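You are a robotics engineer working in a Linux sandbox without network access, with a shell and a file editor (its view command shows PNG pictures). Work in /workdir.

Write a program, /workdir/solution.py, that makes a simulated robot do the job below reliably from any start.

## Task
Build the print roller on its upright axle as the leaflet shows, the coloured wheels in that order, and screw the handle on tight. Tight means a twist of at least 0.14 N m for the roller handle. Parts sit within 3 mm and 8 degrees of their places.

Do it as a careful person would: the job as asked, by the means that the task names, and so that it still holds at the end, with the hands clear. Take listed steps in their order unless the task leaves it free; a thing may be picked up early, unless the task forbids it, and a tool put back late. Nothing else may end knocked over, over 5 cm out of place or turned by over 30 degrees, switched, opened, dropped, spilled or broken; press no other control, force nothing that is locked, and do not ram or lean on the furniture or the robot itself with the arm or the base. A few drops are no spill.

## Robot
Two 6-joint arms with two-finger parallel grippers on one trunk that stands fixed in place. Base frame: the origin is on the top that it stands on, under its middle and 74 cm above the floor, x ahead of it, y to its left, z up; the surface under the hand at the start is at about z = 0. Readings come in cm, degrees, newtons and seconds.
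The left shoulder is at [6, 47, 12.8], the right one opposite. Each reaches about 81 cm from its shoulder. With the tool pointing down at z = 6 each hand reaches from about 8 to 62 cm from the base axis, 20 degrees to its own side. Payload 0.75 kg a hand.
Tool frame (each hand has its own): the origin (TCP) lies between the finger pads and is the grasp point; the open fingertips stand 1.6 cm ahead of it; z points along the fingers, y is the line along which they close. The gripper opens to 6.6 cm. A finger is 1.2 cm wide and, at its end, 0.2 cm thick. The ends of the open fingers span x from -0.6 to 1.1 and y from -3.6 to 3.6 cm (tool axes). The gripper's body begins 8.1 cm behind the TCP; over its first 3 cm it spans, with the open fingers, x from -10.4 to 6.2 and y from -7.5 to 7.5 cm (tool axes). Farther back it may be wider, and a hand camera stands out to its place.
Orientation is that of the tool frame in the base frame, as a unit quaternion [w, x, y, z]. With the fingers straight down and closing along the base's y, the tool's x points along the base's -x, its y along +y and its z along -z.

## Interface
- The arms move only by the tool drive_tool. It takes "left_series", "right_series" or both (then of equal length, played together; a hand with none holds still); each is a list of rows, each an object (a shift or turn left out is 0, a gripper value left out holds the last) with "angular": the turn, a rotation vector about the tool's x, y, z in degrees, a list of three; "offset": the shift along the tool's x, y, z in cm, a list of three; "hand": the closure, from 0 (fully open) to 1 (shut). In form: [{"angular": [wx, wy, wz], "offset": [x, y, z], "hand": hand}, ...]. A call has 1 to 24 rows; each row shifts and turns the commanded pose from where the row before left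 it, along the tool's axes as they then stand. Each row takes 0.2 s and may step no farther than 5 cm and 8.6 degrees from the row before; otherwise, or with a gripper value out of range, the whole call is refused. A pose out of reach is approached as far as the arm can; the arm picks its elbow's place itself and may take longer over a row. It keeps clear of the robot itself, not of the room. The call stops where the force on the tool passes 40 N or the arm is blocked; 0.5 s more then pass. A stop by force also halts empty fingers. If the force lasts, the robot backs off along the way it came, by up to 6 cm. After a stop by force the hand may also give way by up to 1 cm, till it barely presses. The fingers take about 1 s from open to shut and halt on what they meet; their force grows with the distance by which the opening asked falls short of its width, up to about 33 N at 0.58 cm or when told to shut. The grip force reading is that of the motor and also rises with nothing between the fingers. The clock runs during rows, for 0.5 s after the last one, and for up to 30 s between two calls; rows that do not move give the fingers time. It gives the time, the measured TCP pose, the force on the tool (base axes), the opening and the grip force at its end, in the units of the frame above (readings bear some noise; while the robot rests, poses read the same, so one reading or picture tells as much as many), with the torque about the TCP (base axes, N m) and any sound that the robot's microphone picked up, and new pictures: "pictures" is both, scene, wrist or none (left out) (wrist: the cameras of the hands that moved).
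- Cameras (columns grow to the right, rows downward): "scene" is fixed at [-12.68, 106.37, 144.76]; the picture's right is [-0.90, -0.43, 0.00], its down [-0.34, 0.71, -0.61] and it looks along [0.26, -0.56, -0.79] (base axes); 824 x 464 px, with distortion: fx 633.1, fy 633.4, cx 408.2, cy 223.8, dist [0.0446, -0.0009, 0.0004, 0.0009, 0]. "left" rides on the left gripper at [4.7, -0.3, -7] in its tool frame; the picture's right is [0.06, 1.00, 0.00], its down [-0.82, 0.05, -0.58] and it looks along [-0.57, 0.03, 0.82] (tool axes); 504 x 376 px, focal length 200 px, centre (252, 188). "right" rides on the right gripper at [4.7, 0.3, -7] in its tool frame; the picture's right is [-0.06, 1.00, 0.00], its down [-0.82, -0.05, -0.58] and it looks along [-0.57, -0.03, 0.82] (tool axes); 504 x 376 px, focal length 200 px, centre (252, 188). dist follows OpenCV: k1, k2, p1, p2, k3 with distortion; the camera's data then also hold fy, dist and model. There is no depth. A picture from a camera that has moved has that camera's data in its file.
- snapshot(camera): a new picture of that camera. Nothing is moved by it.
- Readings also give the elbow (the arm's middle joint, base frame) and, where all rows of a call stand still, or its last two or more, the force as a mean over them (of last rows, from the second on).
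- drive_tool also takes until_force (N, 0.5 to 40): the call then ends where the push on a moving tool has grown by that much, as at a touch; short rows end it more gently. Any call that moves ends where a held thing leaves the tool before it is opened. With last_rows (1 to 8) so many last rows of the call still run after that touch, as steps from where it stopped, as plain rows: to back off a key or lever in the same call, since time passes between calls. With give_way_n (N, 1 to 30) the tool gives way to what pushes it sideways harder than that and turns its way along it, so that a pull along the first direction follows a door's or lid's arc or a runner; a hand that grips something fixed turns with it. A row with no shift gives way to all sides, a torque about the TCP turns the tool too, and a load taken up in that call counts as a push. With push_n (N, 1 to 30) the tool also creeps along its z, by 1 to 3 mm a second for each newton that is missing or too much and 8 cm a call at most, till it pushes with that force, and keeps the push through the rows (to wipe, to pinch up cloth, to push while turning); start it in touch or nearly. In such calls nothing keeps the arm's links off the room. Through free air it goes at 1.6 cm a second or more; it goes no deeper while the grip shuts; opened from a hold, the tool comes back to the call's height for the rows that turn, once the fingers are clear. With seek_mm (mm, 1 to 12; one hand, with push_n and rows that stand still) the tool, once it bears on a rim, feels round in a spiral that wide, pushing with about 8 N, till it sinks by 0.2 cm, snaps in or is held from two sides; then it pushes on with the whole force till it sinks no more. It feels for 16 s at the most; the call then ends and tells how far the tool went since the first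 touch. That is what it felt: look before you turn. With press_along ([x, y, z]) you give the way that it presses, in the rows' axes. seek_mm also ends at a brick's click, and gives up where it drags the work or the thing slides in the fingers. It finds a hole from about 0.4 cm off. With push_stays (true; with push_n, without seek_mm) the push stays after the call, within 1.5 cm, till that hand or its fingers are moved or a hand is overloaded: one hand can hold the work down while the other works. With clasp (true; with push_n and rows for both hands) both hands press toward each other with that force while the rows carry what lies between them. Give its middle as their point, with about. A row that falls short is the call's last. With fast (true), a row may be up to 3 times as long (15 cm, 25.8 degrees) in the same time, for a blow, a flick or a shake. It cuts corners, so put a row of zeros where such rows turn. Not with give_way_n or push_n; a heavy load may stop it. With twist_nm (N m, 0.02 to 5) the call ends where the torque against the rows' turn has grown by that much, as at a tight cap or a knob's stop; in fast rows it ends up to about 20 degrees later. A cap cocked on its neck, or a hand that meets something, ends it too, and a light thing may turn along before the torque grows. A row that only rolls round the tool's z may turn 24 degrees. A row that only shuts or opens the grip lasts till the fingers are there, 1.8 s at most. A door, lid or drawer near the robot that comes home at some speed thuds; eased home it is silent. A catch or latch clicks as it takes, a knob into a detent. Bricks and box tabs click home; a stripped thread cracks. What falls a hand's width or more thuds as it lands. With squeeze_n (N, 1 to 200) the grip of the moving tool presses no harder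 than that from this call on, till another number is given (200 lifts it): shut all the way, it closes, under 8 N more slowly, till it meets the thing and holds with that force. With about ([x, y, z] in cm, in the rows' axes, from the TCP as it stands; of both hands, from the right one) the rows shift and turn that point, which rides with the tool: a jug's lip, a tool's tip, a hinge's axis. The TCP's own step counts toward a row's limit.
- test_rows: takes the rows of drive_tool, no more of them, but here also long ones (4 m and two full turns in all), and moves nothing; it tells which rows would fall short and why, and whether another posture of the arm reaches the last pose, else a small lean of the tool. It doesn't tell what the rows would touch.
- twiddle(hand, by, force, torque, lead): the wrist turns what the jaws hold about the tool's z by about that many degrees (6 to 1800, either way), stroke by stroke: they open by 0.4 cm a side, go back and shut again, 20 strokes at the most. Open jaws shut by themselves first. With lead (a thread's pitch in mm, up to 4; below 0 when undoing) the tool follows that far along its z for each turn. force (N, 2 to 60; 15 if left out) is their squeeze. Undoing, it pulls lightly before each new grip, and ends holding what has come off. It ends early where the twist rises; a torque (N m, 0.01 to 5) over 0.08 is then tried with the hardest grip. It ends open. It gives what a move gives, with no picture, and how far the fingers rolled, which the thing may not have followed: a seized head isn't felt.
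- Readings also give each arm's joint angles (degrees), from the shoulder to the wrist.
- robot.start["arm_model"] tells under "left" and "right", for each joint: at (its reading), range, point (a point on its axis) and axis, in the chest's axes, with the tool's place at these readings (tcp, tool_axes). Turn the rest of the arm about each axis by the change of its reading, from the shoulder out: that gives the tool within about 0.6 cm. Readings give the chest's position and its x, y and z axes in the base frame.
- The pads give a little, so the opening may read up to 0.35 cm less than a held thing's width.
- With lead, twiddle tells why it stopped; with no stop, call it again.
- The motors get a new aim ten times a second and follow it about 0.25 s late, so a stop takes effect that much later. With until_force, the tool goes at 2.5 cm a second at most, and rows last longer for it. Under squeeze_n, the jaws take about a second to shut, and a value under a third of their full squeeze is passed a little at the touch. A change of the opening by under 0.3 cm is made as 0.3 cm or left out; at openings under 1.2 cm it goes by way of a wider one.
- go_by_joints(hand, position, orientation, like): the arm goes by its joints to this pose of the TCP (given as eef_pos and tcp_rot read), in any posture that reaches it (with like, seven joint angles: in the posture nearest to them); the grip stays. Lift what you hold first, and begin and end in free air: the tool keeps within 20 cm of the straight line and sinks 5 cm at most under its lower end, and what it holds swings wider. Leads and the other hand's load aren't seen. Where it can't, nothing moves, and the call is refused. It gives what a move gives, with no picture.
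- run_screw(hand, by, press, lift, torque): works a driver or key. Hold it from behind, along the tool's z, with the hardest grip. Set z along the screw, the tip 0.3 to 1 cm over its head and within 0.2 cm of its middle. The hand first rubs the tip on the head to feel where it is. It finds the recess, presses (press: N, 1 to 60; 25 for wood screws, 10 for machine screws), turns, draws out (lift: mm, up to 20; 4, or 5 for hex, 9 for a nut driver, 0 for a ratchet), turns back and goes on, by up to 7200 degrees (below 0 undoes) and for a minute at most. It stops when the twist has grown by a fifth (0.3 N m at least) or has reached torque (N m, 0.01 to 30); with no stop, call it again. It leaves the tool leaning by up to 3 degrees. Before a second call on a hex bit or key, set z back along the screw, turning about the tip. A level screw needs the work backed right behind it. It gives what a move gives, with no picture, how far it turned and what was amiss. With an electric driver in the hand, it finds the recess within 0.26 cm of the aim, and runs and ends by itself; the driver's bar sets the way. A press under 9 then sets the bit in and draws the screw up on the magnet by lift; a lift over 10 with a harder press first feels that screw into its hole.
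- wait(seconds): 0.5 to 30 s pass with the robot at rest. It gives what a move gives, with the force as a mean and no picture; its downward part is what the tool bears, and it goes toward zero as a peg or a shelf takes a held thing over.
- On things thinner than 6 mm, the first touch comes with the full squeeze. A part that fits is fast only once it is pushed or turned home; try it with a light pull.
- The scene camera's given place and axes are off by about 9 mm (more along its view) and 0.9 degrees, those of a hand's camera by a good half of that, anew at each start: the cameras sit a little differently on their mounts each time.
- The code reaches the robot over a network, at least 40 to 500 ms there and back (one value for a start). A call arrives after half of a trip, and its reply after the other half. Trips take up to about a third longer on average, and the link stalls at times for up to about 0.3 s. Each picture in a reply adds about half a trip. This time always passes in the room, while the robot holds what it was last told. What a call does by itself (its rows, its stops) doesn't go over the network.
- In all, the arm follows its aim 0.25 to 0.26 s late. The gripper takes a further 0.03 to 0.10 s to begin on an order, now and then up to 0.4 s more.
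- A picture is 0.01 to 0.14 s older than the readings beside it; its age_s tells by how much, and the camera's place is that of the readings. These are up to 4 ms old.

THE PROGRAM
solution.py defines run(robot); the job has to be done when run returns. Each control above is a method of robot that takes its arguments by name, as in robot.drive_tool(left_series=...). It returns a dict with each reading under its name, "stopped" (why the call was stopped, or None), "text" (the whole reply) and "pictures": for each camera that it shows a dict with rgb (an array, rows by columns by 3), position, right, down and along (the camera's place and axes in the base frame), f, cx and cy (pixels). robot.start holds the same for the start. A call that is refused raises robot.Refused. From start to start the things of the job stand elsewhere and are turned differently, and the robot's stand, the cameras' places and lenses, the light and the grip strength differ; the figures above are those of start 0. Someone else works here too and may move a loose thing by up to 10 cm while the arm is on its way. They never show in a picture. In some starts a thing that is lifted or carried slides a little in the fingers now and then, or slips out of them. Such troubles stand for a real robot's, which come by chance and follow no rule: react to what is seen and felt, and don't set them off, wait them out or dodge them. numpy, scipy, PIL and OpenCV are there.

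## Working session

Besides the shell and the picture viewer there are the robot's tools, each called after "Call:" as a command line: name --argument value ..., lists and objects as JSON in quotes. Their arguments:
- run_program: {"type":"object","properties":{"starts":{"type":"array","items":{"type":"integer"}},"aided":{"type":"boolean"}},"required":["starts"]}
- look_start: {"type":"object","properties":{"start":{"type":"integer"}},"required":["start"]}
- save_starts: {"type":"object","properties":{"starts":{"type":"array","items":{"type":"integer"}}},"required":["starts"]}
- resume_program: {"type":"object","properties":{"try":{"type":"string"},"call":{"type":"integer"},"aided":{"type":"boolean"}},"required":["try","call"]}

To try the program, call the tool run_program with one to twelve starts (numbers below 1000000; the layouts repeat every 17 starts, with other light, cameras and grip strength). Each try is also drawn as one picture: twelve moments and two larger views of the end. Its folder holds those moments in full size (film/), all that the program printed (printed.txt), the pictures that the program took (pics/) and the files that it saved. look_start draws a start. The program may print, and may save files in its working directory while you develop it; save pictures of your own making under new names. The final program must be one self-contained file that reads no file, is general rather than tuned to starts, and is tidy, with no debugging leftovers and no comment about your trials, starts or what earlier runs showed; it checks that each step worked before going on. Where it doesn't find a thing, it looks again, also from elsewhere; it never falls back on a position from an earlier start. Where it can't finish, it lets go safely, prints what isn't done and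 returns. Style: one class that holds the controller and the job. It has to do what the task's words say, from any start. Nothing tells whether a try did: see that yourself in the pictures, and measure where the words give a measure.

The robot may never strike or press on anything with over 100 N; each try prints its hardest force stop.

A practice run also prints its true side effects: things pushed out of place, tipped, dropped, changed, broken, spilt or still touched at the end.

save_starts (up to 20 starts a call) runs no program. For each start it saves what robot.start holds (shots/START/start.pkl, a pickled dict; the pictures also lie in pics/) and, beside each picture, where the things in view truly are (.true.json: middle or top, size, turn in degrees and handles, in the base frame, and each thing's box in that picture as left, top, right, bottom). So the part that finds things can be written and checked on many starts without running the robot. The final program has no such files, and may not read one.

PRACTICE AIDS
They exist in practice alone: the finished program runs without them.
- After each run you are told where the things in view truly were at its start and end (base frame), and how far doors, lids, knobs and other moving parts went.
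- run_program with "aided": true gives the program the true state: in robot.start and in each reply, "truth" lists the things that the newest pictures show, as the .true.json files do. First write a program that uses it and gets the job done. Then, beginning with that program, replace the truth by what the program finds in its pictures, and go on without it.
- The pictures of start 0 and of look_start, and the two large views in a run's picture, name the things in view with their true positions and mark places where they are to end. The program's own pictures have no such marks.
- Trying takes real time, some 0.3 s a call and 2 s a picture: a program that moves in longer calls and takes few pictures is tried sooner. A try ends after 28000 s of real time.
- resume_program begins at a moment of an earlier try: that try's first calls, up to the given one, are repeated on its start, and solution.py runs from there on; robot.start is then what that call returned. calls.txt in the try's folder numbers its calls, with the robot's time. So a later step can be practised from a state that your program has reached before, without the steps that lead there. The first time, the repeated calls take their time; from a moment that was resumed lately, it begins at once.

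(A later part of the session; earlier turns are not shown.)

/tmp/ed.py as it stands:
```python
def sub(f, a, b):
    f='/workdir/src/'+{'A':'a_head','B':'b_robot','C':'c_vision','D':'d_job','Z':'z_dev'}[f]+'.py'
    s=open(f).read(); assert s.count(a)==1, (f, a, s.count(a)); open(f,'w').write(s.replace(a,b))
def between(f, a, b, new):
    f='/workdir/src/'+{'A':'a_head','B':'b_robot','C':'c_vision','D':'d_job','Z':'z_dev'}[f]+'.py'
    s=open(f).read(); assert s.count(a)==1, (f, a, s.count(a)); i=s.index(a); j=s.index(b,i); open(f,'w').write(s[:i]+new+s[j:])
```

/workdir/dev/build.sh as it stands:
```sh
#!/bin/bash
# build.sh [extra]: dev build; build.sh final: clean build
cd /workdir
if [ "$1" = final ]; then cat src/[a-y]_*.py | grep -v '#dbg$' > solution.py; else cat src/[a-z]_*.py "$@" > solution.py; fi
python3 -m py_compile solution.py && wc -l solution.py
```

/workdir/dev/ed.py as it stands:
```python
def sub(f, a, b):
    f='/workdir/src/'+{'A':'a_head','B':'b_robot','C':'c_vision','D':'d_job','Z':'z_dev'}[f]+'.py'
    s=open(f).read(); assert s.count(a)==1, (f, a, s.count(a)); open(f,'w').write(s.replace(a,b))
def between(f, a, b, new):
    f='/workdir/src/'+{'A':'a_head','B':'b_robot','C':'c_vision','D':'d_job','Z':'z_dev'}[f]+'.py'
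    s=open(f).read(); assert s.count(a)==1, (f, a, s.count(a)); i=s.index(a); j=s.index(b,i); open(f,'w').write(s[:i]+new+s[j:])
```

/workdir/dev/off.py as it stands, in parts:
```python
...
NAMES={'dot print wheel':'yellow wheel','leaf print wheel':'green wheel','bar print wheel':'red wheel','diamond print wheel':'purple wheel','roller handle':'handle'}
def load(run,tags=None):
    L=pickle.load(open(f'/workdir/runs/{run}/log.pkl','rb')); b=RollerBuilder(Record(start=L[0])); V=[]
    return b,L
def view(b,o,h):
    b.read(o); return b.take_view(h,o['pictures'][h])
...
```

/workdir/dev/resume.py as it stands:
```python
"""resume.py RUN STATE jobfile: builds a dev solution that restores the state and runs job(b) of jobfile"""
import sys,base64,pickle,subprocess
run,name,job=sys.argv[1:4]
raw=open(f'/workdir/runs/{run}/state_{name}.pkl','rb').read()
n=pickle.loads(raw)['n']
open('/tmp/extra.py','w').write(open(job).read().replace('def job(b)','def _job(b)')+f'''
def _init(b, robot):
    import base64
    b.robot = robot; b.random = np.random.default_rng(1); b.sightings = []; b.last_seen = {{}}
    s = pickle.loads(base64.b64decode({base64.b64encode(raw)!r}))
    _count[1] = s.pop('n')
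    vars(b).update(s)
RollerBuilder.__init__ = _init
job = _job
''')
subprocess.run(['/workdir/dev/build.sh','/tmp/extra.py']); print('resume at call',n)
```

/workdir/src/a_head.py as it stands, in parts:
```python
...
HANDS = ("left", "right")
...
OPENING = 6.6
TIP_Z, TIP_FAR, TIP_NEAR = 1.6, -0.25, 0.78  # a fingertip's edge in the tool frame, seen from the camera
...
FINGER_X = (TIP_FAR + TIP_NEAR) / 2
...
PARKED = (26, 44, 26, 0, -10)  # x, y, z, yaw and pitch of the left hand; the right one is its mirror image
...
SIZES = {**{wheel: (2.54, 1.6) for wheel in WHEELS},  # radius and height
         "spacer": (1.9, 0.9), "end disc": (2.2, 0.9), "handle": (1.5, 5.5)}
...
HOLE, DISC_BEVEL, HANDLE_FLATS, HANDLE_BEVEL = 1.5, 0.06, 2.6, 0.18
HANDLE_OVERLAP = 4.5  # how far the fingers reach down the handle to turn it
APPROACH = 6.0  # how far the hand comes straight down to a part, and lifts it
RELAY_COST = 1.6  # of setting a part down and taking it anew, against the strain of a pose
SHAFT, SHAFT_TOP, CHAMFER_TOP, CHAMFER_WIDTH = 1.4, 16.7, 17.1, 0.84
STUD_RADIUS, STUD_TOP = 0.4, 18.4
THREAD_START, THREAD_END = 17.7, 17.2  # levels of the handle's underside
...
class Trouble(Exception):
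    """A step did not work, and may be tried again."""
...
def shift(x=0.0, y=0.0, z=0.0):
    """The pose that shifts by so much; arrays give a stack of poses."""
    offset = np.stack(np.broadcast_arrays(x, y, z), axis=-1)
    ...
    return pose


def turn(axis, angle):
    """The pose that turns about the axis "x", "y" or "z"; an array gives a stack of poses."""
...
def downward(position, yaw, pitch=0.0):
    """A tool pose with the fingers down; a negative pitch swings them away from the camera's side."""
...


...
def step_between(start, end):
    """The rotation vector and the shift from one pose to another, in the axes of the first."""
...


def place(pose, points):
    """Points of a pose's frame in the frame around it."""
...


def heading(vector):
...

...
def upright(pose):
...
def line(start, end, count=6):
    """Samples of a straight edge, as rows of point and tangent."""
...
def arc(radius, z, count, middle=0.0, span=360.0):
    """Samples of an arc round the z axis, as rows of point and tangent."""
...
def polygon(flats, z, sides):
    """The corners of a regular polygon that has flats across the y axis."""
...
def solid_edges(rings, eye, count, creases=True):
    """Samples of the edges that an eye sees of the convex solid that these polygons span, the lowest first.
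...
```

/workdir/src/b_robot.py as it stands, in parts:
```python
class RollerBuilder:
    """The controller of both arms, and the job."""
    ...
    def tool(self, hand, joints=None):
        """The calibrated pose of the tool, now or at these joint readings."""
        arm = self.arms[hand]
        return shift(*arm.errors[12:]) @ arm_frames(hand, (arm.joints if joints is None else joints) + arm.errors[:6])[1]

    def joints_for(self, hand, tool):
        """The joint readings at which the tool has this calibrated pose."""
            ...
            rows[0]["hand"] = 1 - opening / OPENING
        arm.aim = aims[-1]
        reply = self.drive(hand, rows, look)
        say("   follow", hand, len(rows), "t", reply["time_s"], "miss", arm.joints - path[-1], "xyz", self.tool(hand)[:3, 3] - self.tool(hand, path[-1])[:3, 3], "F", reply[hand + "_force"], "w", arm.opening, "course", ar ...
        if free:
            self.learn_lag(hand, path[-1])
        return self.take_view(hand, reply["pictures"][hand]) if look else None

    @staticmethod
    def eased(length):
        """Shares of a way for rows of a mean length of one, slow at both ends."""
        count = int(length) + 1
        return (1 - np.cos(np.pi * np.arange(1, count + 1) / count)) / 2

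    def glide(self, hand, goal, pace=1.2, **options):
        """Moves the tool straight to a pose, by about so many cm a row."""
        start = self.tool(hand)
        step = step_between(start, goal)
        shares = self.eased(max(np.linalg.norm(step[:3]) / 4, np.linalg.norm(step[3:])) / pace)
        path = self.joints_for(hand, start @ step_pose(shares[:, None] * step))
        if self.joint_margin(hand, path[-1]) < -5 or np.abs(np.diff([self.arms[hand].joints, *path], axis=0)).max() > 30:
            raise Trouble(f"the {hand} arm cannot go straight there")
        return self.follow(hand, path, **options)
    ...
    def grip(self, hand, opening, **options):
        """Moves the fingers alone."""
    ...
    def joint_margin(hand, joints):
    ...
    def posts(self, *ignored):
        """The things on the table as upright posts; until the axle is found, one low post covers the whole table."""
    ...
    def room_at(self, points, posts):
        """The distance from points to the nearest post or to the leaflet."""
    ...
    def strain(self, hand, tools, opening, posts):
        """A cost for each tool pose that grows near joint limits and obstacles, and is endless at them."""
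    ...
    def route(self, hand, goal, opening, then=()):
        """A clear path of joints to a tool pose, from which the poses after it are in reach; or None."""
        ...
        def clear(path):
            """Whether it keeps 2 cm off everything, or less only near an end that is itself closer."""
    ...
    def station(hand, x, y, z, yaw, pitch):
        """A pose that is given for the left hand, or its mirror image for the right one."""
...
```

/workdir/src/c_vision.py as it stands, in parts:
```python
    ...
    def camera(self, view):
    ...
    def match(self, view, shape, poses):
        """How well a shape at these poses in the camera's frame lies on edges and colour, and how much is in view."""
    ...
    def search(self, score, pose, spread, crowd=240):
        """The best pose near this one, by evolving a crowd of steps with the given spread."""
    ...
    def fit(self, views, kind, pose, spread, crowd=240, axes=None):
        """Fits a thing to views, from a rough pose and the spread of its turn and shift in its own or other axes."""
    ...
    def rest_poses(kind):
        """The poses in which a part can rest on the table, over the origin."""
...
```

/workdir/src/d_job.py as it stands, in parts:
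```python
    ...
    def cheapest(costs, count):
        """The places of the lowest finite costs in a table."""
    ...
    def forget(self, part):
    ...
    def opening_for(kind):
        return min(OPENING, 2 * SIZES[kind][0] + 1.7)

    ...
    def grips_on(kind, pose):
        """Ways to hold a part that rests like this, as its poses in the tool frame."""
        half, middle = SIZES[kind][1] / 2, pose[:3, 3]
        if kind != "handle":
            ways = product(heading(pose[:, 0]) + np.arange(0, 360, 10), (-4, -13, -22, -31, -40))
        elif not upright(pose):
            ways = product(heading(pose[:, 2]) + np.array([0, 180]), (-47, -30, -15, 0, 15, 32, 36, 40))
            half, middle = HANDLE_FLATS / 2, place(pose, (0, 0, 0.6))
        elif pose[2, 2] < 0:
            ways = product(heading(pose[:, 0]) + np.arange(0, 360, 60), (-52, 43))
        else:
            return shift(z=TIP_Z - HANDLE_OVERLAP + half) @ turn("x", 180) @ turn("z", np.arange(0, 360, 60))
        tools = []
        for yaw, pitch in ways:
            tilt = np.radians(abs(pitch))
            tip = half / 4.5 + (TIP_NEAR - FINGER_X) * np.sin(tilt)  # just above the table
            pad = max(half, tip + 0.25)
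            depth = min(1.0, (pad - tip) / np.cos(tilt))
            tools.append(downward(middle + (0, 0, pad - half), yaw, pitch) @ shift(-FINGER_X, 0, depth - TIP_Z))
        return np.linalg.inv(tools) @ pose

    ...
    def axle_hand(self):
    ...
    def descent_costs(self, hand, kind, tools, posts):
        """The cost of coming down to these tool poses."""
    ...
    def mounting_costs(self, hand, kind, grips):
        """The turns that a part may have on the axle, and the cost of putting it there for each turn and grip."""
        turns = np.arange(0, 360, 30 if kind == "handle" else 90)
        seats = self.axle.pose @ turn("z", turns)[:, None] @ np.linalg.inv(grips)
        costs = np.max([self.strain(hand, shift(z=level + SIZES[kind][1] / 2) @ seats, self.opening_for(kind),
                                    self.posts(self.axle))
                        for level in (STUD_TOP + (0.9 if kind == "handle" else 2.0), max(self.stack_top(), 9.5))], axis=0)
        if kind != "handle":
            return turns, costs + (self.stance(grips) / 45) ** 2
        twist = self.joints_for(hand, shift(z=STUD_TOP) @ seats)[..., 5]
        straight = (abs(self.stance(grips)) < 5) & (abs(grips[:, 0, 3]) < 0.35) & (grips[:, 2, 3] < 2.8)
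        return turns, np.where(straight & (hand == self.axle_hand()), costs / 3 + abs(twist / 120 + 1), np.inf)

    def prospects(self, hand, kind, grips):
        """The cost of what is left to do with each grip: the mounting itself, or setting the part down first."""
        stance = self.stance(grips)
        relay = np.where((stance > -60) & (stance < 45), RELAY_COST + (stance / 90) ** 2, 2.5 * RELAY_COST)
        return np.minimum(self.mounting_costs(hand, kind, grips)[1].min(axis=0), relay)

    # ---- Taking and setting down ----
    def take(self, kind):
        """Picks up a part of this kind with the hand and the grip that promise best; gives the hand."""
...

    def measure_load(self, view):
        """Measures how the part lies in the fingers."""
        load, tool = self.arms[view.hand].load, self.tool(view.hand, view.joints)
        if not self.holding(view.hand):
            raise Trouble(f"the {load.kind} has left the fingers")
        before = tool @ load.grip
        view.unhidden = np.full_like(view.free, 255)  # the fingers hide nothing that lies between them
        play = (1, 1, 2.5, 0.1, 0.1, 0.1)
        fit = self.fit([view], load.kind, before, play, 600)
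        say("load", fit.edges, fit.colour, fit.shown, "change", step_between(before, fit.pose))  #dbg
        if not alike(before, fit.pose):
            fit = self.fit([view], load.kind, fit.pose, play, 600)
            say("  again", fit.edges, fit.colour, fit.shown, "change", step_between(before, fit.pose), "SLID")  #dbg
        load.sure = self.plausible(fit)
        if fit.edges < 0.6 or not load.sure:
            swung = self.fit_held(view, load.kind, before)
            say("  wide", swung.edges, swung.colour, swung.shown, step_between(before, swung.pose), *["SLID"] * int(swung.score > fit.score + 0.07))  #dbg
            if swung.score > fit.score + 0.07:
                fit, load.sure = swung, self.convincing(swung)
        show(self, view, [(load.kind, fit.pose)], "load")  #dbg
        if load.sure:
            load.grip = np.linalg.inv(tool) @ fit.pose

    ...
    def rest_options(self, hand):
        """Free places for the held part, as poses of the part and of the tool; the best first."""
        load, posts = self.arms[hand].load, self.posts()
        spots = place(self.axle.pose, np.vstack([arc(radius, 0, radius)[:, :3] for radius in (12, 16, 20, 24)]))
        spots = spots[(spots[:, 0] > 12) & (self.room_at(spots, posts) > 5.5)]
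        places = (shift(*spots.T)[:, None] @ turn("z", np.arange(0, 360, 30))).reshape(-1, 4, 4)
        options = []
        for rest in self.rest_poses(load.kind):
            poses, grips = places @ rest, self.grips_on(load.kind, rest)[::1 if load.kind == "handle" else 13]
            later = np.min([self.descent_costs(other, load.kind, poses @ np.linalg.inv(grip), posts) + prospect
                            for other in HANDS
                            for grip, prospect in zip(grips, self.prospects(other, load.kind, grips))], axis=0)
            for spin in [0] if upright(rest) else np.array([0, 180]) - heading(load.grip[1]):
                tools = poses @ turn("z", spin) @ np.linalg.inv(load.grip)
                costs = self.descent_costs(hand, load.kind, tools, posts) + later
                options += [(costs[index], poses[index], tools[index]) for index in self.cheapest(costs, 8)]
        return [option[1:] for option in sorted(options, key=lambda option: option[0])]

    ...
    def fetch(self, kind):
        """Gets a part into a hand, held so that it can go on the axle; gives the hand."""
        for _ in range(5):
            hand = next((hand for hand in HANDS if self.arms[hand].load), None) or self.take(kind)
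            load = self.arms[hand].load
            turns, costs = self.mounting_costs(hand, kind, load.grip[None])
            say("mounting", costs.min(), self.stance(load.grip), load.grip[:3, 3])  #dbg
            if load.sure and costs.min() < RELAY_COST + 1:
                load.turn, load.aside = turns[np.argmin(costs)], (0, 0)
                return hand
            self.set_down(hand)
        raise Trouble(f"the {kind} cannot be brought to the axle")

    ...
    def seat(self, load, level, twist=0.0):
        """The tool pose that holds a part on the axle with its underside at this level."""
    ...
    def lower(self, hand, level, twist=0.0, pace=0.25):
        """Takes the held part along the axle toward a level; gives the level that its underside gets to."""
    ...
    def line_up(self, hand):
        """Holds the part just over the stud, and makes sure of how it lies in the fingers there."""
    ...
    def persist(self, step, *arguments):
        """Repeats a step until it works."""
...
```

```bash
cd /workdir; python3 - <<'E'
import sys; sys.path.insert(0,'dev')
from ed import *
between('D','        step = 0.22 if load.kind','        self.set_down(hand)\n        raise Trouble(f"the {load.kind} does not go over','''        step, depths = (0.13, (0.5, 0.95)) if load.kind == "handle" else (0.3, (0.95,))
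        for load.aside in np.r_[[(0, 0)], arc(step, 0, 6)[:, :2], arc(2 * step, 0, 11)[:, :2]]:
            self.line_up(hand)
            if all(self.lower(hand, STUD_TOP - depth) < STUD_TOP - 0.45 * depth for depth in depths):
                return
            self.lower(hand, STUD_TOP + 0.8)
''')
E
cat > dev/cover.py <<'E'
"""cover.py N [kinds]: which randomly moved parts can be taken and brought to the axle"""
import sys,json; sys.path.insert(0,'/workdir/dev')
from off import *
N=int(sys.argv[1]); only=sys.argv[2:] 
rng=np.random.default_rng(0)
tot=Counter(); bad=[]
for lay in range(17):
    start=pickle.load(open(f'/workdir/shots/{lay}/start.pkl','rb'))
    T=json.load(open(f'/workdir/shots/{lay}/pics/000_scene.true.json'))['things']
    b=RollerBuilder(Record(start=start))
    b.in_reach=lambda *a:True; b.locate=lambda k:None; b.find_bore=lambda p:None
    def park(h): b.arms[h].joints=b.joints_for(h,b.station(h,*PARKED)); b.arms[h].parked=True
    b.park=park
    got=[]
    def pick(hand,part,grip,path):
        b.forget(part); a=b.arms[hand]; a.joints=path[-1]; a.parked=False
        a.load=Record(kind=part.kind,grip=grip,sure=True); a.opening=2*SIZES[part.kind][0]; got.append((hand,grip))
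    b.pick=pick
    def set_down(hand):
        a=b.arms[hand]
        for pose,tool in b.rest_options(hand):
            path=b.route(hand,shift(z=APPROACH)@tool,a.opening,then=[tool])
            if path is not None: break
        else: raise Trouble('no place')
        b.parts.append(Record(kind=a.load.kind,pose=pose)); a.load=None; a.joints=path[-1]; a.opening=6
    b.set_down=set_down
    parts=[]
    for t in T:
        k=NAMES.get(t['name'],t['name']); P=shift(*t['centre'][:2])@turn('z',t['yaw'])
        if k=='roller axle': b.axle=Record(pose=P)
        elif k=='leaflet':
            P=P@shift(y=-7.6); b.leaflet=Record(pose=P)
        else: parts.append(Record(kind=k,pose=P@b.rest_poses(k)[-1]))
    assert len(parts)==9,(lay,len(parts))
    for i,p in enumerate(parts):
        if only and p.kind not in only: continue
        for n in range(N+1):
            b.stack=[q.kind for q in parts[:i]]; b.parts=parts[i+1:]
            for h in HANDS: park(h); b.arms[h].load=None; b.arms[h].opening=6.6
            for _ in range(99):
                r,a=rng.uniform(5,10)*(n>0),rng.uniform(0,6.283)
                P=shift(r*np.cos(a),r*np.sin(a))@p.pose
                if p.kind=='handle' and n: P=shift(*P[:2,3])@turn('z',rng.uniform(0,360))@b.rest_poses('handle')[-1]
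                if not n or b.room_at(P[:3,3]*(1,1,0),b.posts())>(3 if p.kind=='handle' else SIZES[p.kind][0])+.3: break
            b.parts=[q for q in b.parts if q.kind!=p.kind]+[Record(kind=p.kind,pose=P)]
            b.loose=lambda kind:[q for q in b.parts if q.kind==kind]
            got.clear(); key='handle' if p.kind=='handle' else 'disc'
            try:
                h=b.fetch(p.kind); load=b.arms[h].load
                *goals, lowest = (b.seat(load, STUD_TOP + height) for height in (2.0, 1.4, 0.9))
                goal = next((g for g in goals if b.joint_margin(h, b.joints_for(h, g)) > 0), lowest)
                if b.route(h,goal,b.arms[h].opening) is None: raise Trouble('no way to axle')
                tot[key,n>0,len(got)]+=1
            except Trouble as e:
                tot[key,n>0,'FAIL']+=1; print(lay,i,p.kind,'moved' if n else 'AS IS',P[:2,3],'dir',heading(P[:,2]).round(),'axle',b.axle.pose[:2,3],len(got),e,flush=True)
print(sorted(tot.items(),key=str))
E
python3 - <<'E'
import sys,json; sys.path.insert(0,'/workdir/dev')
from off import *
for r,l in (('019_start7',7),('019_start10',10),('019_start14',14)):
    s=pickle.load(open(f'/workdir/runs/{r}/state_axle.pkl','rb')); T=json.load(open(f'/workdir/shots/{l}/pics/000_scene.true.json'))['things']
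    t=T[-1]; P=shift(*t['centre'][:2])@turn('z',t['yaw']); print(step_between(P,s['leaflet'].pose))
    t=T[-3]; h=[p for p in s['parts'] if p.kind=='handle'][0]; print(t['yaw'],heading(h.pose[:,2]))
E
```

```text
[ 0.    0.    0.8  -0.17 -8.89  0.  ]
80.0 -100.2833068506385
[  0.     0.     0.66  -0.02 -10.23   0.  ]
-32.0 -32.12740105495945
[  0.     0.     0.6   -0.38 -10.02   0.  ]
-121.0 -119.92580682535727
```

```bash
cd /workdir; sed -i "s/shift(y=-7.6)/shift(y=-9.7)/; s/pose=P@b.rest_poses(k)\[-1\]/pose=P@turn('z',90+180*rng.integers(2))@b.rest_poses(k)[-1]/" dev/cover.py; (time python3 dev/cover.py 12 handle > /tmp/cov_h.txt) 2>&1 | grep real & (time python3 dev/cover.py 6 'yellow wheel' spacer 'green wheel' 'red wheel' 'purple wheel' 'end disc' > /tmp/cov_d.txt) 2>&1 | grep real; wait; cat /tmp/cov_h.txt /tmp/cov_d.txt
```

```text
real	3m42.532s
Still running in the background as job /tmp/bash_jobs.1000/59fc963242d3 (pid 5246).
```

```bash
cat /tmp/cov_h.txt /tmp/cov_d.txt
```

```text
4 8 handle moved [12.11  0.43] dir -97.0 axle [26.  8.] 0 there is no way to take the handle
4 8 handle moved [14.99 -3.  ] dir 64.0 axle [26.  8.] 0 there is no way to take the handle
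6 8 handle moved [42.83  0.92] dir 179.0 axle [31. -2.] 0 there is no way to take the handle
8 8 handle moved [13.07 -5.66] dir -147.0 axle [26.  3.] 0 there is no way to take the handle
11 8 handle moved [ 10.84 -21.35] dir 81.0 axle [26. -7.] 0 there is no way to take the handle
11 8 handle moved [  3.73 -11.73] dir -96.0 axle [26. -7.] 0 there is no way to take the handle
11 8 handle moved [  4.9  -10.08] dir 90.0 axle [26. -7.] 0 there is no way to take the handle
13 8 handle AS IS [49.  3.] dir 127.0 axle [31.  8.] 0 there is no way to take the handle
2 0 yellow wheel moved [  0.89 -10.94] dir 0.0 axle [31.  8.] 0 there is no way to take the yellow wheel
5 6 purple wheel moved [12.39  9.08] dir 0.0 axle [21.  8.] 0 there is no way to take the purple wheel
5 6 purple wheel moved [13.02 11.69] dir 0.0 axle [21.  8.] 0 there is no way to take the purple wheel
11 1 spacer moved [-2.09 19.92] dir 0.0 axle [26. -7.] 0 there is no way to take the spacer
11 6 purple wheel moved [18.19 -3.9 ] dir 0.0 axle [26. -7.] 0 there is no way to take the purple wheel
11 7 end disc moved [  1.07 -32.54] dir 0.0 axle [26. -7.] 0 there is no way to take the end disc
14 4 red wheel moved [ -3.8  -23.47] dir 0.0 axle [31. -2.] 0 there is no way to take the red wheel
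14 4 red wheel moved [ -1.49 -20.91] dir 0.0 axle [31. -2.] 0 there is no way to take the red wheel
```

```bash
cd /workdir; cat > dev/cover2.py <<'E'
"""which extra grips widen the reach (no routes)"""
import sys,json; sys.path.insert(0,'/workdir/dev')
from off import *
rng=np.random.default_rng(0)
def mk(kind,pose,ways,half,middle,roll=0):
    tools=[]
    for yaw,pitch in ways:
        tilt=np.radians(abs(pitch)); tip=half/4.5+(TIP_NEAR-FINGER_X)*np.sin(tilt); pad=max(half,tip+.25); depth=min(1.,(pad-tip)/np.cos(tilt))
        tools.append(downward(middle+(0,0,pad-half),yaw,pitch)@turn('x',roll)@shift(-FINGER_X,0,depth-TIP_Z))
    return np.array(tools)
res={'d':[], 'h':[]}
for lay in range(17):
    start=pickle.load(open(f'/workdir/shots/{lay}/start.pkl','rb'))
    T=json.load(open(f'/workdir/shots/{lay}/pics/000_scene.true.json'))['things']
    b=RollerBuilder(Record(start=start)); parts=[]
    for t in T:
        k=NAMES.get(t['name'],t['name']); P=shift(*t['centre'][:2])@turn('z',t['yaw'])
        if k=='roller axle': b.axle=Record(pose=P)
        elif k=='leaflet': b.leaflet=Record(pose=P@shift(y=-9.7))
        else: parts.append(Record(kind=k,pose=P@turn('z',90)@b.rest_poses(k)[-1]))
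    for i,p in enumerate(parts):
        b.stack=[q.kind for q in parts[:i]]; b.parts=parts[i+1:]; posts=b.posts()
        for n in range(60 if p.kind=='handle' else 12):
            for _ in range(99):
                r,a=rng.uniform(5,10),rng.uniform(0,6.283)
                P=shift(*p.pose[:2,3]+r*np.array([np.cos(a),np.sin(a)]))@turn('z',rng.uniform(0,360))@b.rest_poses(p.kind)[-1]
                if b.room_at(P[:3,3]*(1,1,0),posts)>(3 if p.kind=='handle' else SIZES[p.kind][0])+.3: break
            ok=lambda tools,op=None:any(np.isfinite(np.max([b.strain(h,shift(z=z)@tools,op or b.opening_for(p.kind),posts) for z in (0,3,6)],0)).any() for h in HANDS)
            base=ok(P@np.linalg.inv(b.grips_on(p.kind,P)))
            if p.kind!='handle':
                row=[base]+[base or ok(mk(p.kind,P,product(range(0,360,10),ps),SIZES[p.kind][1]/2,P[:3,3])) for ps in ([-49],[-49,-58],[10,22],[10,22,34],[-49,10,22,34])]
                res['d'].append(row)
            else:
                y=heading(P[:,2])
                row=[base,base or ok(mk('handle',P,product(y+np.array([0,180]),range(-58,45,6)),1.3,P[:3,3])),
                  base or ok(mk('handle',P,product(y+np.array([0,180,12,-12,168,192]),range(-58,45,6)),1.3,P[:3,3])),
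                  base or ok(mk('handle',P,product(y+np.array([90,270]),range(-50,41,10)),1.3,P[:3,3]),6.6),
                  base or any(ok(mk('handle',P,product(y+np.array([0,180]),range(-50,41,10)),1.3,P[:3,3]+(0,0,.3),r)) for r in (-12,12)),
                  base or any(ok(mk('handle',P,product(y+np.array([0,180]),range(-50,41,10)),1.3,P[:3,3]+(0,0,.3),r)) for r in (-28,28))]
                res['h'].append(row)
            if not base: print(lay,p.kind,P[:2,3],b.axle.pose[:2,3],np.int32(row),flush=True)
for k,v in res.items(): print(k,len(v),len(v)-np.sum(v,0))
E
time python3 dev/cover2.py > /tmp/c2.txt; tail -75 /tmp/c2.txt; cat /tmp/cov_d.txt | tail -3
```

```text
3 green wheel [-0.86 32.39] [26.  8.] [0 0 0 0 0 0]
3 green wheel [-3.43 28.98] [26.  8.] [0 1 1 0 0 1]
5 purple wheel [12.31 10.28] [21.  8.] [0 0 0 0 0 0]
6 handle [42.36 -0.92] [31. -2.] [0 1 1 1 1 1]
8 end disc [ 1.33 -8.47] [26.  3.] [0 1 1 0 0 1]
8 end disc [ -0.55 -11.22] [26.  3.] [0 1 1 0 0 1]
11 spacer [ 0.42 11.01] [26. -7.] [0 1 1 0 0 1]
11 spacer [0.57 8.81] [26. -7.] [0 1 1 0 0 1]
11 spacer [-1.06 12.38] [26. -7.] [0 1 1 0 0 1]
11 handle [  2.76 -11.31] [26. -7.] [0 0 0 1 0 1]
11 handle [ 11.32 -21.99] [26. -7.] [0 0 1 1 1 1]
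11 handle [  3.4  -10.69] [26. -7.] [0 0 1 0 1 1]
11 handle [  3.17 -19.72] [26. -7.] [0 1 1 1 1 1]
11 handle [  6.61 -13.4 ] [26. -7.] [0 0 0 1 0 1]
11 handle [  6.31 -12.25] [26. -7.] [0 0 0 1 1 1]
11 handle [  8.16 -11.17] [26. -7.] [0 0 1 1 1 1]
11 handle [  4.89 -11.65] [26. -7.] [0 0 0 1 0 0]
11 handle [  2.39 -17.93] [26. -7.] [0 0 0 1 0 1]
11 handle [  4.2  -16.71] [26. -7.] [0 0 0 1 0 1]
11 handle [  6.87 -21.83] [26. -7.] [0 0 0 1 1 1]
11 handle [  7.06 -17.34] [26. -7.] [0 0 1 1 1 1]
11 handle [ 19.45 -13.3 ] [26. -7.] [0 1 1 1 1 1]
11 handle [17.22 -8.01] [26. -7.] [0 0 1 0 1 0]
11 handle [12.15 -9.1 ] [26. -7.] [0 0 1 1 1 1]
12 handle [ 23.65 -18.59] [ 31. -12.] [0 1 1 1 1 1]
12 handle [ 10.24 -26.86] [ 31. -12.] [0 0 1 1 1 1]
13 handle [56.62  2.71] [31.  8.] [0 0 1 1 1 1]
13 handle [53.28  5.86] [31.  8.] [0 0 0 1 0 0]
13 handle [55.14  4.82] [31.  8.] [0 0 0 0 1 1]
13 handle [55.72  4.01] [31.  8.] [0 0 1 0 1 1]
13 handle [56.21  5.26] [31.  8.] [0 0 0 0 0 1]
13 handle [57.13  6.56] [31.  8.] [0 0 0 0 0 1]
13 handle [56.6  5.1] [31.  8.] [0 0 0 0 1 1]
13 handle [56.52  0.33] [31.  8.] [0 0 0 1 1 0]
13 handle [45.48  6.84] [31.  8.] [0 0 0 1 1 1]
13 handle [58.59  2.6 ] [31.  8.] [0 0 0 1 0 1]
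13 handle [54.67  1.97] [31.  8.] [0 0 0 1 1 1]
13 handle [53.96  5.7 ] [31.  8.] [0 0 0 0 0 1]
13 handle [55.22 -3.16] [31.  8.] [0 0 1 1 1 1]
14 red wheel [ -2.8  -23.96] [31. -2.] [0 1 1 0 0 1]
14 red wheel [ -4.24 -22.17] [31. -2.] [0 0 0 0 0 0]
15 handle [40.37  0.23] [31.  3.] [0 0 1 1 1 1]
16 handle [ 59.54 -16.5 ] [31.  8.] [0 0 1 1 1 1]
16 handle [ 60.67 -17.75] [31.  8.] [0 0 1 1 1 1]
16 handle [ 60.44 -15.65] [31.  8.] [0 0 0 1 0 1]
16 handle [ 59.04 -17.46] [31.  8.] [0 0 1 1 1 1]
d 1620 [10  3  3 10 10  3]
h 1020 [36 32 18  8 11  4]
11 7 end disc moved [  1.07 -32.54] dir 0.0 axle [26. -7.] 0 there is no way to take the end disc
14 4 red wheel moved [ -3.8  -23.47] dir 0.0 axle [31. -2.] 0 there is no way to take the red wheel
14 4 red wheel moved [ -1.49 -20.91] dir 0.0 axle [31. -2.] 0 there is no way to take the red wheel
real	1m27.229s
user	1m19.858s
sys	0m2.790s
```

```bash
cd /workdir; tail -8 /tmp/cov_d.txt; python3 - <<'E'
import sys; sys.path.insert(0,'dev')
from ed import *
sub('D','return min(OPENING, 2 * SIZES[kind][0] + 1.7)','return min(OPENING, max(2 * SIZES[kind][0], SIZES[kind][1]) + 1.7)')
between('D','        half, middle = SIZES[kind][1] / 2, pose[:3, 3]\n','        tools = []','''        half, middle = SIZES[kind][1] / 2, pose[:3, 3]
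        if kind != "handle":
            ways = product([middle], heading(pose[:, 0]) + np.arange(0, 360, 10), (-4, -13, -22, -31, -40, -49))
        elif not upright(pose):  # by its sides, or else by its ends
            half, yaws = HANDLE_FLATS / 2, heading(pose[:, 2]) + np.array([0, 180])
            ways = [*product([place(pose, (0, 0, 0.6))], yaws, (-52, -47, -38, -24, -10, 5, 20, 32, 36, 40)),
                    *product([middle], yaws + 90, range(-50, 31, 16))]
        elif pose[2, 2] < 0:
            ways = product([middle], heading(pose[:, 0]) + np.arange(0, 360, 60), (-52, 43))
        else:
            return shift(z=TIP_Z - HANDLE_OVERLAP + half) @ turn("x", 180) @ turn("z", np.arange(0, 360, 60))
''')
sub('D','for yaw, pitch in ways:','for point, yaw, pitch in ways:')
sub('D','downward(middle + (0, 0, pad - half), yaw, pitch)','downward(point + (0, 0, pad - half), yaw, pitch)')
sub('D','''    @staticmethod
    def stance(grips):''','''    @staticmethod
    def endwise(grips):
        """Whether the fingers close along the part's axis."""
        return abs(grips[..., 1, 2]) > 0.7

    @staticmethod
    def stance(grips):''')
sub('D','straight = (abs(self.stance(grips)) < 5) & ','straight = (grips[:, 2, 2] < -0.995) & ')
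sub('D','''        relay = np.where((stance > -60) & (stance < 45), RELAY_COST + (stance / 90) ** 2, 2.5 * RELAY_COST)
''','''        relay = np.where((stance > -60) & (stance < 45), RELAY_COST + (stance / 90) ** 2, 2.5 * RELAY_COST)
        relay[self.endwise(grips)] = 3.5 * RELAY_COST
''')
between('D','        arm = self.arms[hand]\n        return arm.load is not None and','\n    def measure_load','''        load = self.arms[hand].load
        width = SIZES[load.kind][1] if self.endwise(load.grip) else 2 * SIZES[load.kind][0]
        return -0.9 < self.arms[hand].opening - width < 0.4
''')
between('D','            poses, grips = places @ rest, self.grips_on','                tools = poses @ turn("z", spin)','''            poses, grips = places @ rest, self.grips_on(load.kind, rest)
            prospects = np.array([self.prospects(other, load.kind, grips) for other in HANDS])
            later = np.min([self.descent_costs(HANDS[side], load.kind, poses @ np.linalg.inv(grips[index]), posts)
                            + prospects[side, index] for side, index in self.cheapest(prospects, 24)], axis=0)
            spins = np.arange(0, 360, 60) if self.endwise(load.grip) else np.array([0, 180]) - heading(load.grip[1])
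            for spin in [0] if upright(rest) else spins:
''')
E
grep -n 'holding(' src/*.py; sed -i 's/^N=int/import os\nN=int/' dev/cover.py; (time python3 dev/cover.py 12 handle > /tmp/cov_h.txt) 2>&1 | grep real; cat /tmp/cov_h.txt
```

```text
2 0 yellow wheel moved [  0.89 -10.94] dir 0.0 axle [31.  8.] 0 there is no way to take the yellow wheel
5 6 purple wheel moved [12.39  9.08] dir 0.0 axle [21.  8.] 0 there is no way to take the purple wheel
5 6 purple wheel moved [13.02 11.69] dir 0.0 axle [21.  8.] 0 there is no way to take the purple wheel
11 1 spacer moved [-2.09 19.92] dir 0.0 axle [26. -7.] 0 there is no way to take the spacer
11 6 purple wheel moved [18.19 -3.9 ] dir 0.0 axle [26. -7.] 0 there is no way to take the purple wheel
11 7 end disc moved [  1.07 -32.54] dir 0.0 axle [26. -7.] 0 there is no way to take the end disc
14 4 red wheel moved [ -3.8  -23.47] dir 0.0 axle [31. -2.] 0 there is no way to take the red wheel
14 4 red wheel moved [ -1.49 -20.91] dir 0.0 axle [31. -2.] 0 there is no way to take the red wheel
src/d_job.py:266:        if not self.holding(hand):
src/d_job.py:271:    def holding(self, hand):
src/d_job.py:280:        if not self.holding(view.hand):
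src/d_job.py:567:            if arm.load and not self.holding(hand):
Still running in the background as job /tmp/bash_jobs.1000/0a71dbcd40a9 (pid 5314).
```

```bash
cat /tmp/cov_h.txt; cat /tmp/bash_jobs.1000/59fc963242d3/stdout | tail -5; cat /tmp/bash_jobs.1000/59fc963242d3/stderr | tail; ps aux | grep cover | head -3
```

```text
2 8 handle moved [39.55  4.6 ] dir 167.0 axle [31.  8.] 0 there is no way to take the handle
11 1 spacer moved [-2.09 19.92] dir 0.0 axle [26. -7.] 0 there is no way to take the spacer
11 6 purple wheel moved [18.19 -3.9 ] dir 0.0 axle [26. -7.] 0 there is no way to take the purple wheel
11 7 end disc moved [  1.07 -32.54] dir 0.0 axle [26. -7.] 0 there is no way to take the end disc
14 4 red wheel moved [ -3.8  -23.47] dir 0.0 axle [31. -2.] 0 there is no way to take the red wheel
14 4 red wheel moved [ -1.49 -20.91] dir 0.0 axle [31. -2.] 0 there is no way to take the red wheel
agent     5439  0.0  0.0   4320  2692 ?        S    03:17   0:00 grep cover
```

```bash
cd /workdir; cat /tmp/cov_h.txt; python3 -c "
import json,glob
for l in range(17):
    print(l,[len(json.load(open(f))['things']) for f in sorted(glob.glob(f'shots/{l}/pics/*.true.json'))])
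"
```

```text
2 8 handle moved [39.55  4.6 ] dir 167.0 axle [31.  8.] 0 there is no way to take the handle
0 [11, 11, 11]
1 [10, 10, 10]
2 [11, 11, 11]
3 [11, 11, 11]
4 [11, 11, 11]
5 [11, 11, 11]
6 [11, 11, 11]
7 [11, 11, 11]
8 [11, 11, 11]
9 [11, 11, 11]
10 [11, 11, 11]
11 [10, 10, 10]
12 [10, 10, 10]
13 [11, 11, 11]
14 [11, 11, 11]
15 [11, 11, 11]
16 [10, 10, 10]
```

```bash
cd /workdir; sed -i 's/    assert len(parts)==9,(lay,len(parts))//' dev/cover.py; cat > /tmp/j2.py <<'E'
def job(b):
    orig=b.prospects; take=b.take
    def forced(hand,kind,grips):
        c=orig(hand,kind,grips)
        return np.where(b.endwise(grips)&(abs(np.degrees(np.arcsin(grips[:,0,:3]@np.array([0,1.,0]))))>-1),0,c)
    def take1(kind):
        b.prospects=forced
        try: return take(kind)
        finally: b.prospects=orig; b.take=take
    b.take=take1
    b.persist(b.add_handle); b.persist(b.withdraw)
E
python3 dev/resume.py 019_start7 discs /tmp/j2.py
```

```text
1536 solution.py
resume at call 210
```

Call:
resume_program --try "019_start7" --call 210

```text
start 7: the program crashed; ended at 933 s after 152 calls; force stops 0; side effects: none; picture: runs/021_start7/film.png
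truly, at the start (base frame, cm): dot print wheel middle [22.6, 12.7, 0.8], turned -112.0 degrees; spacer middle [22.9, 21.9, 0.5], turned -36.0 degrees; leaf print wheel middle [46.8, 55.7, 0.8], turned 83.0 degrees; spacer middle [31.0, 25.5, 0.5], turned -134.0 degrees; bar print wheel middle [29.0, 2.7, 0.8], turned -66.0 degrees; spacer middle [23.7, 51.7, 0.5], turned 30.0 degrees; diamond print wheel middle [38.5, 10.2, 0.8], turned 29.0 degrees; end disc middle [47.7, -8.6, 0.5], turned -90.0 degrees; roller handle middle [34.9, -19.6, 1.3], turned 80.0 degrees; roller axle middle [31.0, 13.0, 9.6], turned -90.0 degrees; leaflet middle [61.6, 31.3, 13.3], turned -89.0 degrees
truly, at the end (base frame, cm): dot print wheel middle [31.0, 13.0, 7.9], turned -4.0 degrees; leaf print wheel middle [31.0, 13.0, 10.4], turned -5.0 degrees; bar print wheel middle [31.0, 13.0, 12.9], turned -2.0 degrees; diamond print wheel middle [31.0, 13.0, 15.3], turned 177.0 degrees; end disc middle [31.0, 13.0, 16.6], turned -5.0 degrees; roller handle middle [31.0, 13.0, 19.9], turned 25.0 degrees; roller axle middle [31.0, 13.0, 9.6], turned -94.0 degrees; leaflet middle [61.6, 31.3, 13.3], turned -89.0 degrees
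Traceback (most recent call last):
  File "solution.py", line 1515, in run
    dump_state(b, 'end')
    ~~~~~~~~~~^^^^^^^^^^
  File "solution.py", line 1506, in dump_state
    pickle.dump(dict({k: v for k, v in vars(b).items() if k != 'robot'}, n=_count[1]), open('state_%s.pkl' % name, 'wb'))
    ~~~~~~~~~~~^^^^^^^^^^^^^^^^^^^^^^^^^^^^^^^^^^^^^^^^^^^^^^^^^^^^^^^^^^^^^^^^^^^^^^^^^^^^^^^^^^^^^^^^^^^^^^^^^^^^^^^^^^
_pickle.PicklingError: Can't pickle <class '<run_path>.RollerBuilder'>: import of module '<run_path>' failed
```

```bash
cd /workdir; grep -v -e follow -e nudge -e tighten runs/021_start7/out.txt | cut -c1-170
```

```text
[219] CENTRE 0.59 0.85 [ 0.    0.    1.   -0.1   0.02  0.11]
[225] confirm handle 0.67 0.95 1.0 moved [ 0.    0.05 -0.   -0.01  0.    0.02]
[225] bore -1.0 56.11 52.57 1.07
[226] TAKE handle [ 35.41 -19.63   1.3 ] right cost 0.0 joints [ 43.22  18.05 107.36  -0.17  53.37  49.89] pitch -2.0
[228] confirm handle 0.69 0.95 1.0 moved [ 0.    0.22 -0.   -0.09  0.    0.03]
[229] confirm handle 0.7 0.95 1.0 moved [-0.    0.14 -0.   -0.03  0.    0.02]
[231] gripped 5.44 [ 0.09 -0.06 -0.06]
[232] load 0.68 0.95 1.0 change [ 0.08 -0.12  1.01  0.   -0.05  0.  ]
[232] mounting inf 75.75 [0.37 0.   0.59]
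[233] SET DOWN handle [41.44 -8.76  1.3 ] joints [ 46.74  37.36  73.83   2.63  65.7  -18.26] pitch -3.13
[234] load 0.68 0.95 1.0 change [ 0.05  0.03  0.21 -0.01 -0.02  0.01]
[235] load 0.62 0.95 1.0 change [-0.09  0.12 -0.15  0.02  0.02 -0.  ]
[240] confirm handle 0.72 0.91 1.0 moved [ 0.    0.49  0.    0.13  0.   -0.21]
[240] bore -1.0 14.18 55.46 0.26
[244] TAKE handle [41.55 -8.98  1.3 ] left cost 2.04 joints [-62.64  48.76  60.23  24.68  44.61 128.97] pitch 36.0
[246] confirm handle 0.73 0.95 1.0 moved [ 0.   -0.6   0.   -0.14  0.    0.19]
[247] confirm handle 0.72 0.95 1.0 moved [-0.   -0.87  0.    0.01  0.    0.01]
[249] gripped 2.84 [ 0.02  0.1  -0.18]
[250] load 0.68 0.95 1.0 change [-0.09 -0.23  0.26  0.01 -0.01 -0.  ]
[250] mounting inf -54.05 [0.88 0.01 0.96]
[251] SET DOWN handle [27.79 32.75  2.75] joints [ -8.41  21.52 117.02 -34.09  89.76 153.68] pitch -54.05
[253] load 0.68 0.95 1.0 change [ 0.06  0.23  0.47  0.01 -0.02 -0.  ]
[254] load 0.62 0.95 1.0 change [ 0.23  0.11 -0.24  0.    0.   -0.01]
[259] confirm handle 0.66 0.95 1.0 moved [ 0.    0.   -0.68  0.16  0.22  0.  ]
[259] bore 1.0 95.19 98.95 0.96
[260] TAKE handle [28.06 32.72  2.75] left cost 0.04 joints [-31.21  -3.78 136.93  -3.65  47.9  -92.53] pitch 0.0
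[262] confirm handle 0.65 0.95 1.0 moved [ 0.    0.    1.07 -0.09  0.05  0.  ]
[263] confirm handle 0.64 0.93 1.0 moved [ 0.    0.    1.75 -0.02  0.07  0.  ]
[267] gripped 2.56 [ 0.01 -0.09 -0.05]
[268] load 0.63 0.95 1.0 change [-0.39 -0.14 -0.49  0.03 -0.07  0.03]
[268] mounting 0.03 -0.54 [ 0.01  0.01 -0.23]
[270] load 0.65 0.95 1.0 change [-0.16 -0.07 -0.   -0.    0.    0.  ]
[271] lower 18.9 0.0 [-0.1  -0.07 -0.29]
[274] load 0.65 0.95 1.0 change [-0.06 -0.1   0.03 -0.   -0.    0.  ]
[275] lower 17.9 0.0 [-0.07 -0.03  0.46]
[276] lower 19.2 0.0 [-0.15 -0.04 -0.12]
[277] lower 18.9 0.0 [-0.06  0.02 -0.21]
[280] load 0.64 0.95 1.0 change [ 0.13  0.02  0.17  0.   -0.    0.  ]
[281] lower 17.9 0.0 [-0.14  0.    0.47]
[282] lower 19.2 0.0 [-0.14 -0.03 -0.1 ]
[283] lower 18.9 0.0 [-0.04 -0.12 -0.07]
[287] load 0.64 0.95 1.0 change [-0.   -0.    0.01  0.   -0.    0.  ]
[288] lower 17.9 0.0 [-0.07  0.    0.47]
[289] lower 19.2 0.0 [-0.08  0.01 -0.1 ]
[290] lower 18.9 0.0 [-0.11 -0.06  0.12]
[293] load 0.64 0.95 1.0 change [-0. -0. -0. -0.  0. -0.]
[294] lower 17.9 0.0 [-0.05  0.04 -0.17]
[295] lower 17.45 0.0 [-0.02 -0.    0.26]
[301] handle 0.72 0.95 1.0 [0.   0.   0.65 0.13 0.12 0.46]
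[305] stroke 124.1 [0.24, 0.13, 0.03] [-0.2, -0.2, 4.4] 2.52 [-0.   -0.16 19.72] None
[310] handle 0.69 0.95 1.0 [0.   0.   0.97 0.12 0.1  0.38]
[315] stroke 123.38 [-0.03, -0.12, 0.06] [3.5, -4.2, 2.1] 2.52 [ 0.01  0.24 19.99] None
[320] handle 0.73 0.95 1.0 [0.   0.   2.46 0.04 0.1  0.26]
[324] stroke 122.09 [0.05, 0.21, 0.05] [0.7, -1.8, 0.0] 2.52 [-0.06 -0.11 20.08] None
[329] handle 0.7 0.95 1.0 [0.   0.   3.55 0.08 0.09 0.2 ]
[333] stroke 121.22 [-0.2, -0.07, 0.07] [2.0, -4.1, -0.7] 2.52 [ 0.01  0.12 19.86] None
[338] handle 0.71 0.95 1.0 [0.   0.   4.69 0.07 0.08 0.11]
[342] stroke 116.41 [0.11, 0.05, -0.04] [0.2, -1.2, 1.7] 2.52 [ 0.08 -0.09 19.89] stopped in row 23 (left hand): the torque grew by the amount asked; the commanded pose i
[357] handle 0.74 0.95 1.0 [ 0.    0.   -6.09  0.12 -0.03  0.01]
```

```bash
cd /workdir; cat > /tmp/an3.py <<'E'
import sys,re; sys.path.insert(0,'/workdir/dev')
from off import *
rows=[]
for run,s,C,H in pickle.load(open('/tmp/cen.pkl','rb')):
    b=RollerBuilder.__new__(RollerBuilder); vars(b).update(s); hand=b.axle_hand()
    V=[view(b,o,hand) for o in C]; R=b.tool(hand,V[1].joints)[:2,:2].T
    seat=b.axle.pose@shift(z=16.55)
    hs=[]
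    for o in H[1:4]:
        v=view(b,o,hand); m=b.axle.pose@shift(z=THREAD_END+2.95)
        hs.append(b.fit([v],'handle',m,(0,0,25,.08,.08,.3),600).pose[:3,3])
    h=np.mean(hs,0); rel=lambda p:R@(h-p[:3,3])[:2]
    f=b.fit(V,'end disc',seat,(0,0,3,.15,.15,.15))
    f1=b.fit(V[1:],'end disc',seat,(0,0,3,.15,.15,0))
    def stud(views,spread):
        cams=[np.linalg.inv(b.camera(v)) for v in views]
        def sh(eye):
            t=heading(eye)
            fl=[line((x,y,17.3),(x,y,STUD_TOP-.1)) for x,y,*_ in arc(STUD_RADIUS,0,2,t)]
            return Record(edges=np.vstack([*fl,arc(STUD_RADIUS-.06,STUD_TOP,16)]),inside=[],outside=[])
        S=[sh(np.linalg.inv(c@b.axle.pose)[:3,3]) for c in cams]
        return b.search(lambda P:np.mean([b.match(v,s_,c@P)[0] for v,s_,c in zip(views,S,cams)],0),b.axle.pose,spread,600)
    rows.append(np.r_[rel(f.pose),rel(f1.pose),rel(stud(V,(0,0,0,.1,.1,.1))),rel(stud(V[1:],(0,0,0,.1,.1,0)))]); print(run,rows[-1])
print(np.mean(rows,0).round(3).tolist(),np.std(rows,0).round(3).tolist(),sep='\n')
E
python3 /tmp/an3.py
```

```text
016_start1 [-0.03 -0.03 -0.04 -0.06 -0.03 -0.01 -0.11  0.03]
016_start3 [-0.07  0.05 -0.07  0.12 -0.06  0.03 -0.1   0.06]
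016_start4 [-0.08  0.03 -0.01  0.08 -0.08  0.03 -0.    0.04]
016_start5 [ 0.04  0.   -0.02 -0.03 -0.02  0.01 -0.04  0.04]
018_start12 [-0.09  0.11 -0.04  0.09 -0.04  0.05 -0.03  0.05]
018_start13 [-0.05  0.04 -0.01  0.02 -0.07  0.02 -0.07  0.03]
018_start16 [ 0.    0.03 -0.02 -0.   -0.05  0.02 -0.04  0.02]
018_start17 [-0.12 -0.05 -0.07  0.06 -0.09  0.01 -0.12  0.01]
018_start6 [-0.02  0.07 -0.1   0.02 -0.01 -0.01 -0.02 -0.  ]
018_start8 [-0.07  0.04 -0.04  0.04 -0.07  0.01 -0.07  0.01]
018_start9 [ 0.02  0.1  -0.03  0.04 -0.03  0.04 -0.02  0.04]
019_start10 [-0.12  0.03 -0.12  0.09 -0.11  0.06 -0.1   0.01]
019_start14 [-0.03  0.07 -0.03  0.07 -0.06 -0.03 -0.07 -0.01]
019_start15 [-0.11 -0.   -0.09  0.03 -0.09  0.01 -0.1   0.04]
019_start7 [-0.14 -0.01 -0.03 -0.06 -0.05  0.01  0.02  0.04]
[-0.059, 0.031, -0.048, 0.033, -0.058, 0.017, -0.059, 0.028]
[0.053, 0.044, 0.035, 0.052, 0.027, 0.022, 0.041, 0.021]
```

```bash
cd /workdir; python3 - <<'E'
import sys; sys.path.insert(0,'dev')
from ed import *
between('C','        if kind == "shaft":\n','        radius, height = SIZES[kind]\n        if kind == "handle":','''        flanks = [line((x, y, CHAMFER_TOP), (x, y, STUD_TOP)) for x, y, *_ in arc(STUD_RADIUS, 0, 2, toward)]
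        if kind == "stud":
            return Record(edges=np.vstack([*flanks, arc(STUD_RADIUS - 0.06, STUD_TOP, 16)]), inside=none, outside=none)
        if kind == "shaft":
            shaft = solid_edges([polygon(SHAFT, z, 4) for z in (SHAFT_TOP - 4, SHAFT_TOP)], eye, 10)
            shaft = shaft[shaft[:, 2] > SHAFT_TOP - 4]
            crown = arc(STUD_RADIUS - 0.06, STUD_TOP - 0.04, 6, toward + 180, 150)
            far = (shaft[:, 2] == SHAFT_TOP) & (shaft[:, :2] @ eye[:2] < 0)
            return Record(edges=np.vstack([shaft[~far], *flanks, crown]), inside=none, outside=none)
''')
E
cat > /tmp/an3.py <<'E'
import sys,re; sys.path.insert(0,'/workdir/dev')
import off
from off import *
rows=[]
for run,s,C,H in pickle.load(open('/tmp/cen.pkl','rb')):
    b=RollerBuilder.__new__(RollerBuilder); vars(b).update(s); hand=b.axle_hand()
    V=[view(b,o,hand) for o in C]; R=b.tool(hand,V[1].joints)[:2,:2].T
    seat=b.axle.pose@shift(z=16.55)
    f=b.fit(V,'end disc',seat,(0,0,3,.15,.15,.15))
    st=b.fit(V,'stud',f.pose@shift(z=-16.55),(0,0,0,.06,.06,.1))
    row=[st.edges,st.pose[2,3]]
    for flats in (2.6,2.57,2.54):
        off.HANDLE_FLATS=flats
        hs=[]
        for o in H[1:4]:
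            v=view(b,o,hand); m=b.axle.pose@shift(z=THREAD_END+2.95)
            h=b.fit([v],'handle',m,(0,0,25,.08,.08,.3),600); hs.append([*h.pose[:3,3],h.edges])
        h=np.mean(hs,0); row+=[*R@(h[:3]-st.pose[:3,3])[:2],h[2]-2.75-st.pose[2,3],h[3]]
    rows.append(row); print(run,np.array(row))
print(np.mean(rows,0).round(3).tolist(),np.std(rows,0).round(3).tolist(),sep='\n')
E
python3 /tmp/an3.py
```

```text
016_start1 [ 0.76  0.03 -0.03 -0.01 17.29  0.76 -0.   -0.02 17.34  0.76  0.03 -0.03 17.39  0.75]
016_start3 [ 0.75 -0.   -0.09  0.04 17.43  0.77 -0.06  0.04 17.48  0.77 -0.03  0.03 17.52  0.77]
016_start4 [ 0.76  0.17 -0.08  0.03 17.32  0.73 -0.04  0.02 17.37  0.73 -0.01  0.01 17.42  0.73]
016_start5 [ 0.69 -0.03 -0.02  0.01 17.34  0.73  0.01  0.01 17.4   0.73  0.05  0.   17.44  0.73]
018_start12 [ 0.74  0.06 -0.05  0.06 17.36  0.7  -0.02  0.05 17.42  0.7   0.    0.05 17.45  0.7 ]
018_start13 [ 0.74  0.01 -0.06  0.03 17.39  0.71 -0.03  0.02 17.44  0.71  0.    0.01 17.49  0.71]
018_start16 [ 0.73  0.05 -0.04  0.02 17.32  0.69 -0.01  0.01 17.37  0.69  0.02 -0.   17.42  0.68]
018_start17 [ 0.81 -0.06 -0.08  0.   17.49  0.8  -0.05 -0.   17.54  0.8  -0.02 -0.01 17.59  0.8 ]
018_start6 [ 0.68 -0.01 -0.01 -0.01 17.41  0.67  0.02 -0.01 17.45  0.67  0.04 -0.01 17.48  0.66]
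018_start8 [ 0.77  0.01 -0.07  0.01 17.34  0.74 -0.04  0.   17.39  0.74 -0.01 -0.01 17.43  0.74]
018_start9 [ 0.78  0.03 -0.03  0.04 17.39  0.77  0.    0.03 17.44  0.77  0.03  0.02 17.49  0.77]
019_start10 [ 0.74  0.04 -0.09  0.05 17.4   0.7  -0.05  0.04 17.43  0.7  -0.02  0.04 17.47  0.7 ]
019_start14 [ 0.71 -0.04 -0.03 -0.01 17.4   0.68  0.   -0.01 17.44  0.68  0.04 -0.02 17.48  0.68]
019_start15 [ 0.71  0.05 -0.07  0.01 17.36  0.73 -0.04  0.   17.39  0.73 -0.01 -0.01 17.42  0.73]
019_start7 [ 0.73  0.16 -0.06  0.01 17.31  0.7  -0.03  0.   17.35  0.7   0.   -0.01 17.38  0.7 ]
[0.741, 0.031, -0.054, 0.019, 17.37, 0.724, -0.022, 0.012, 17.415, 0.724, 0.008, 0.005, 17.459, 0.724]
[0.031, 0.061, 0.024, 0.021, 0.051, 0.037, 0.024, 0.021, 0.051, 0.037, 0.023, 0.021, 0.053, 0.036]
```

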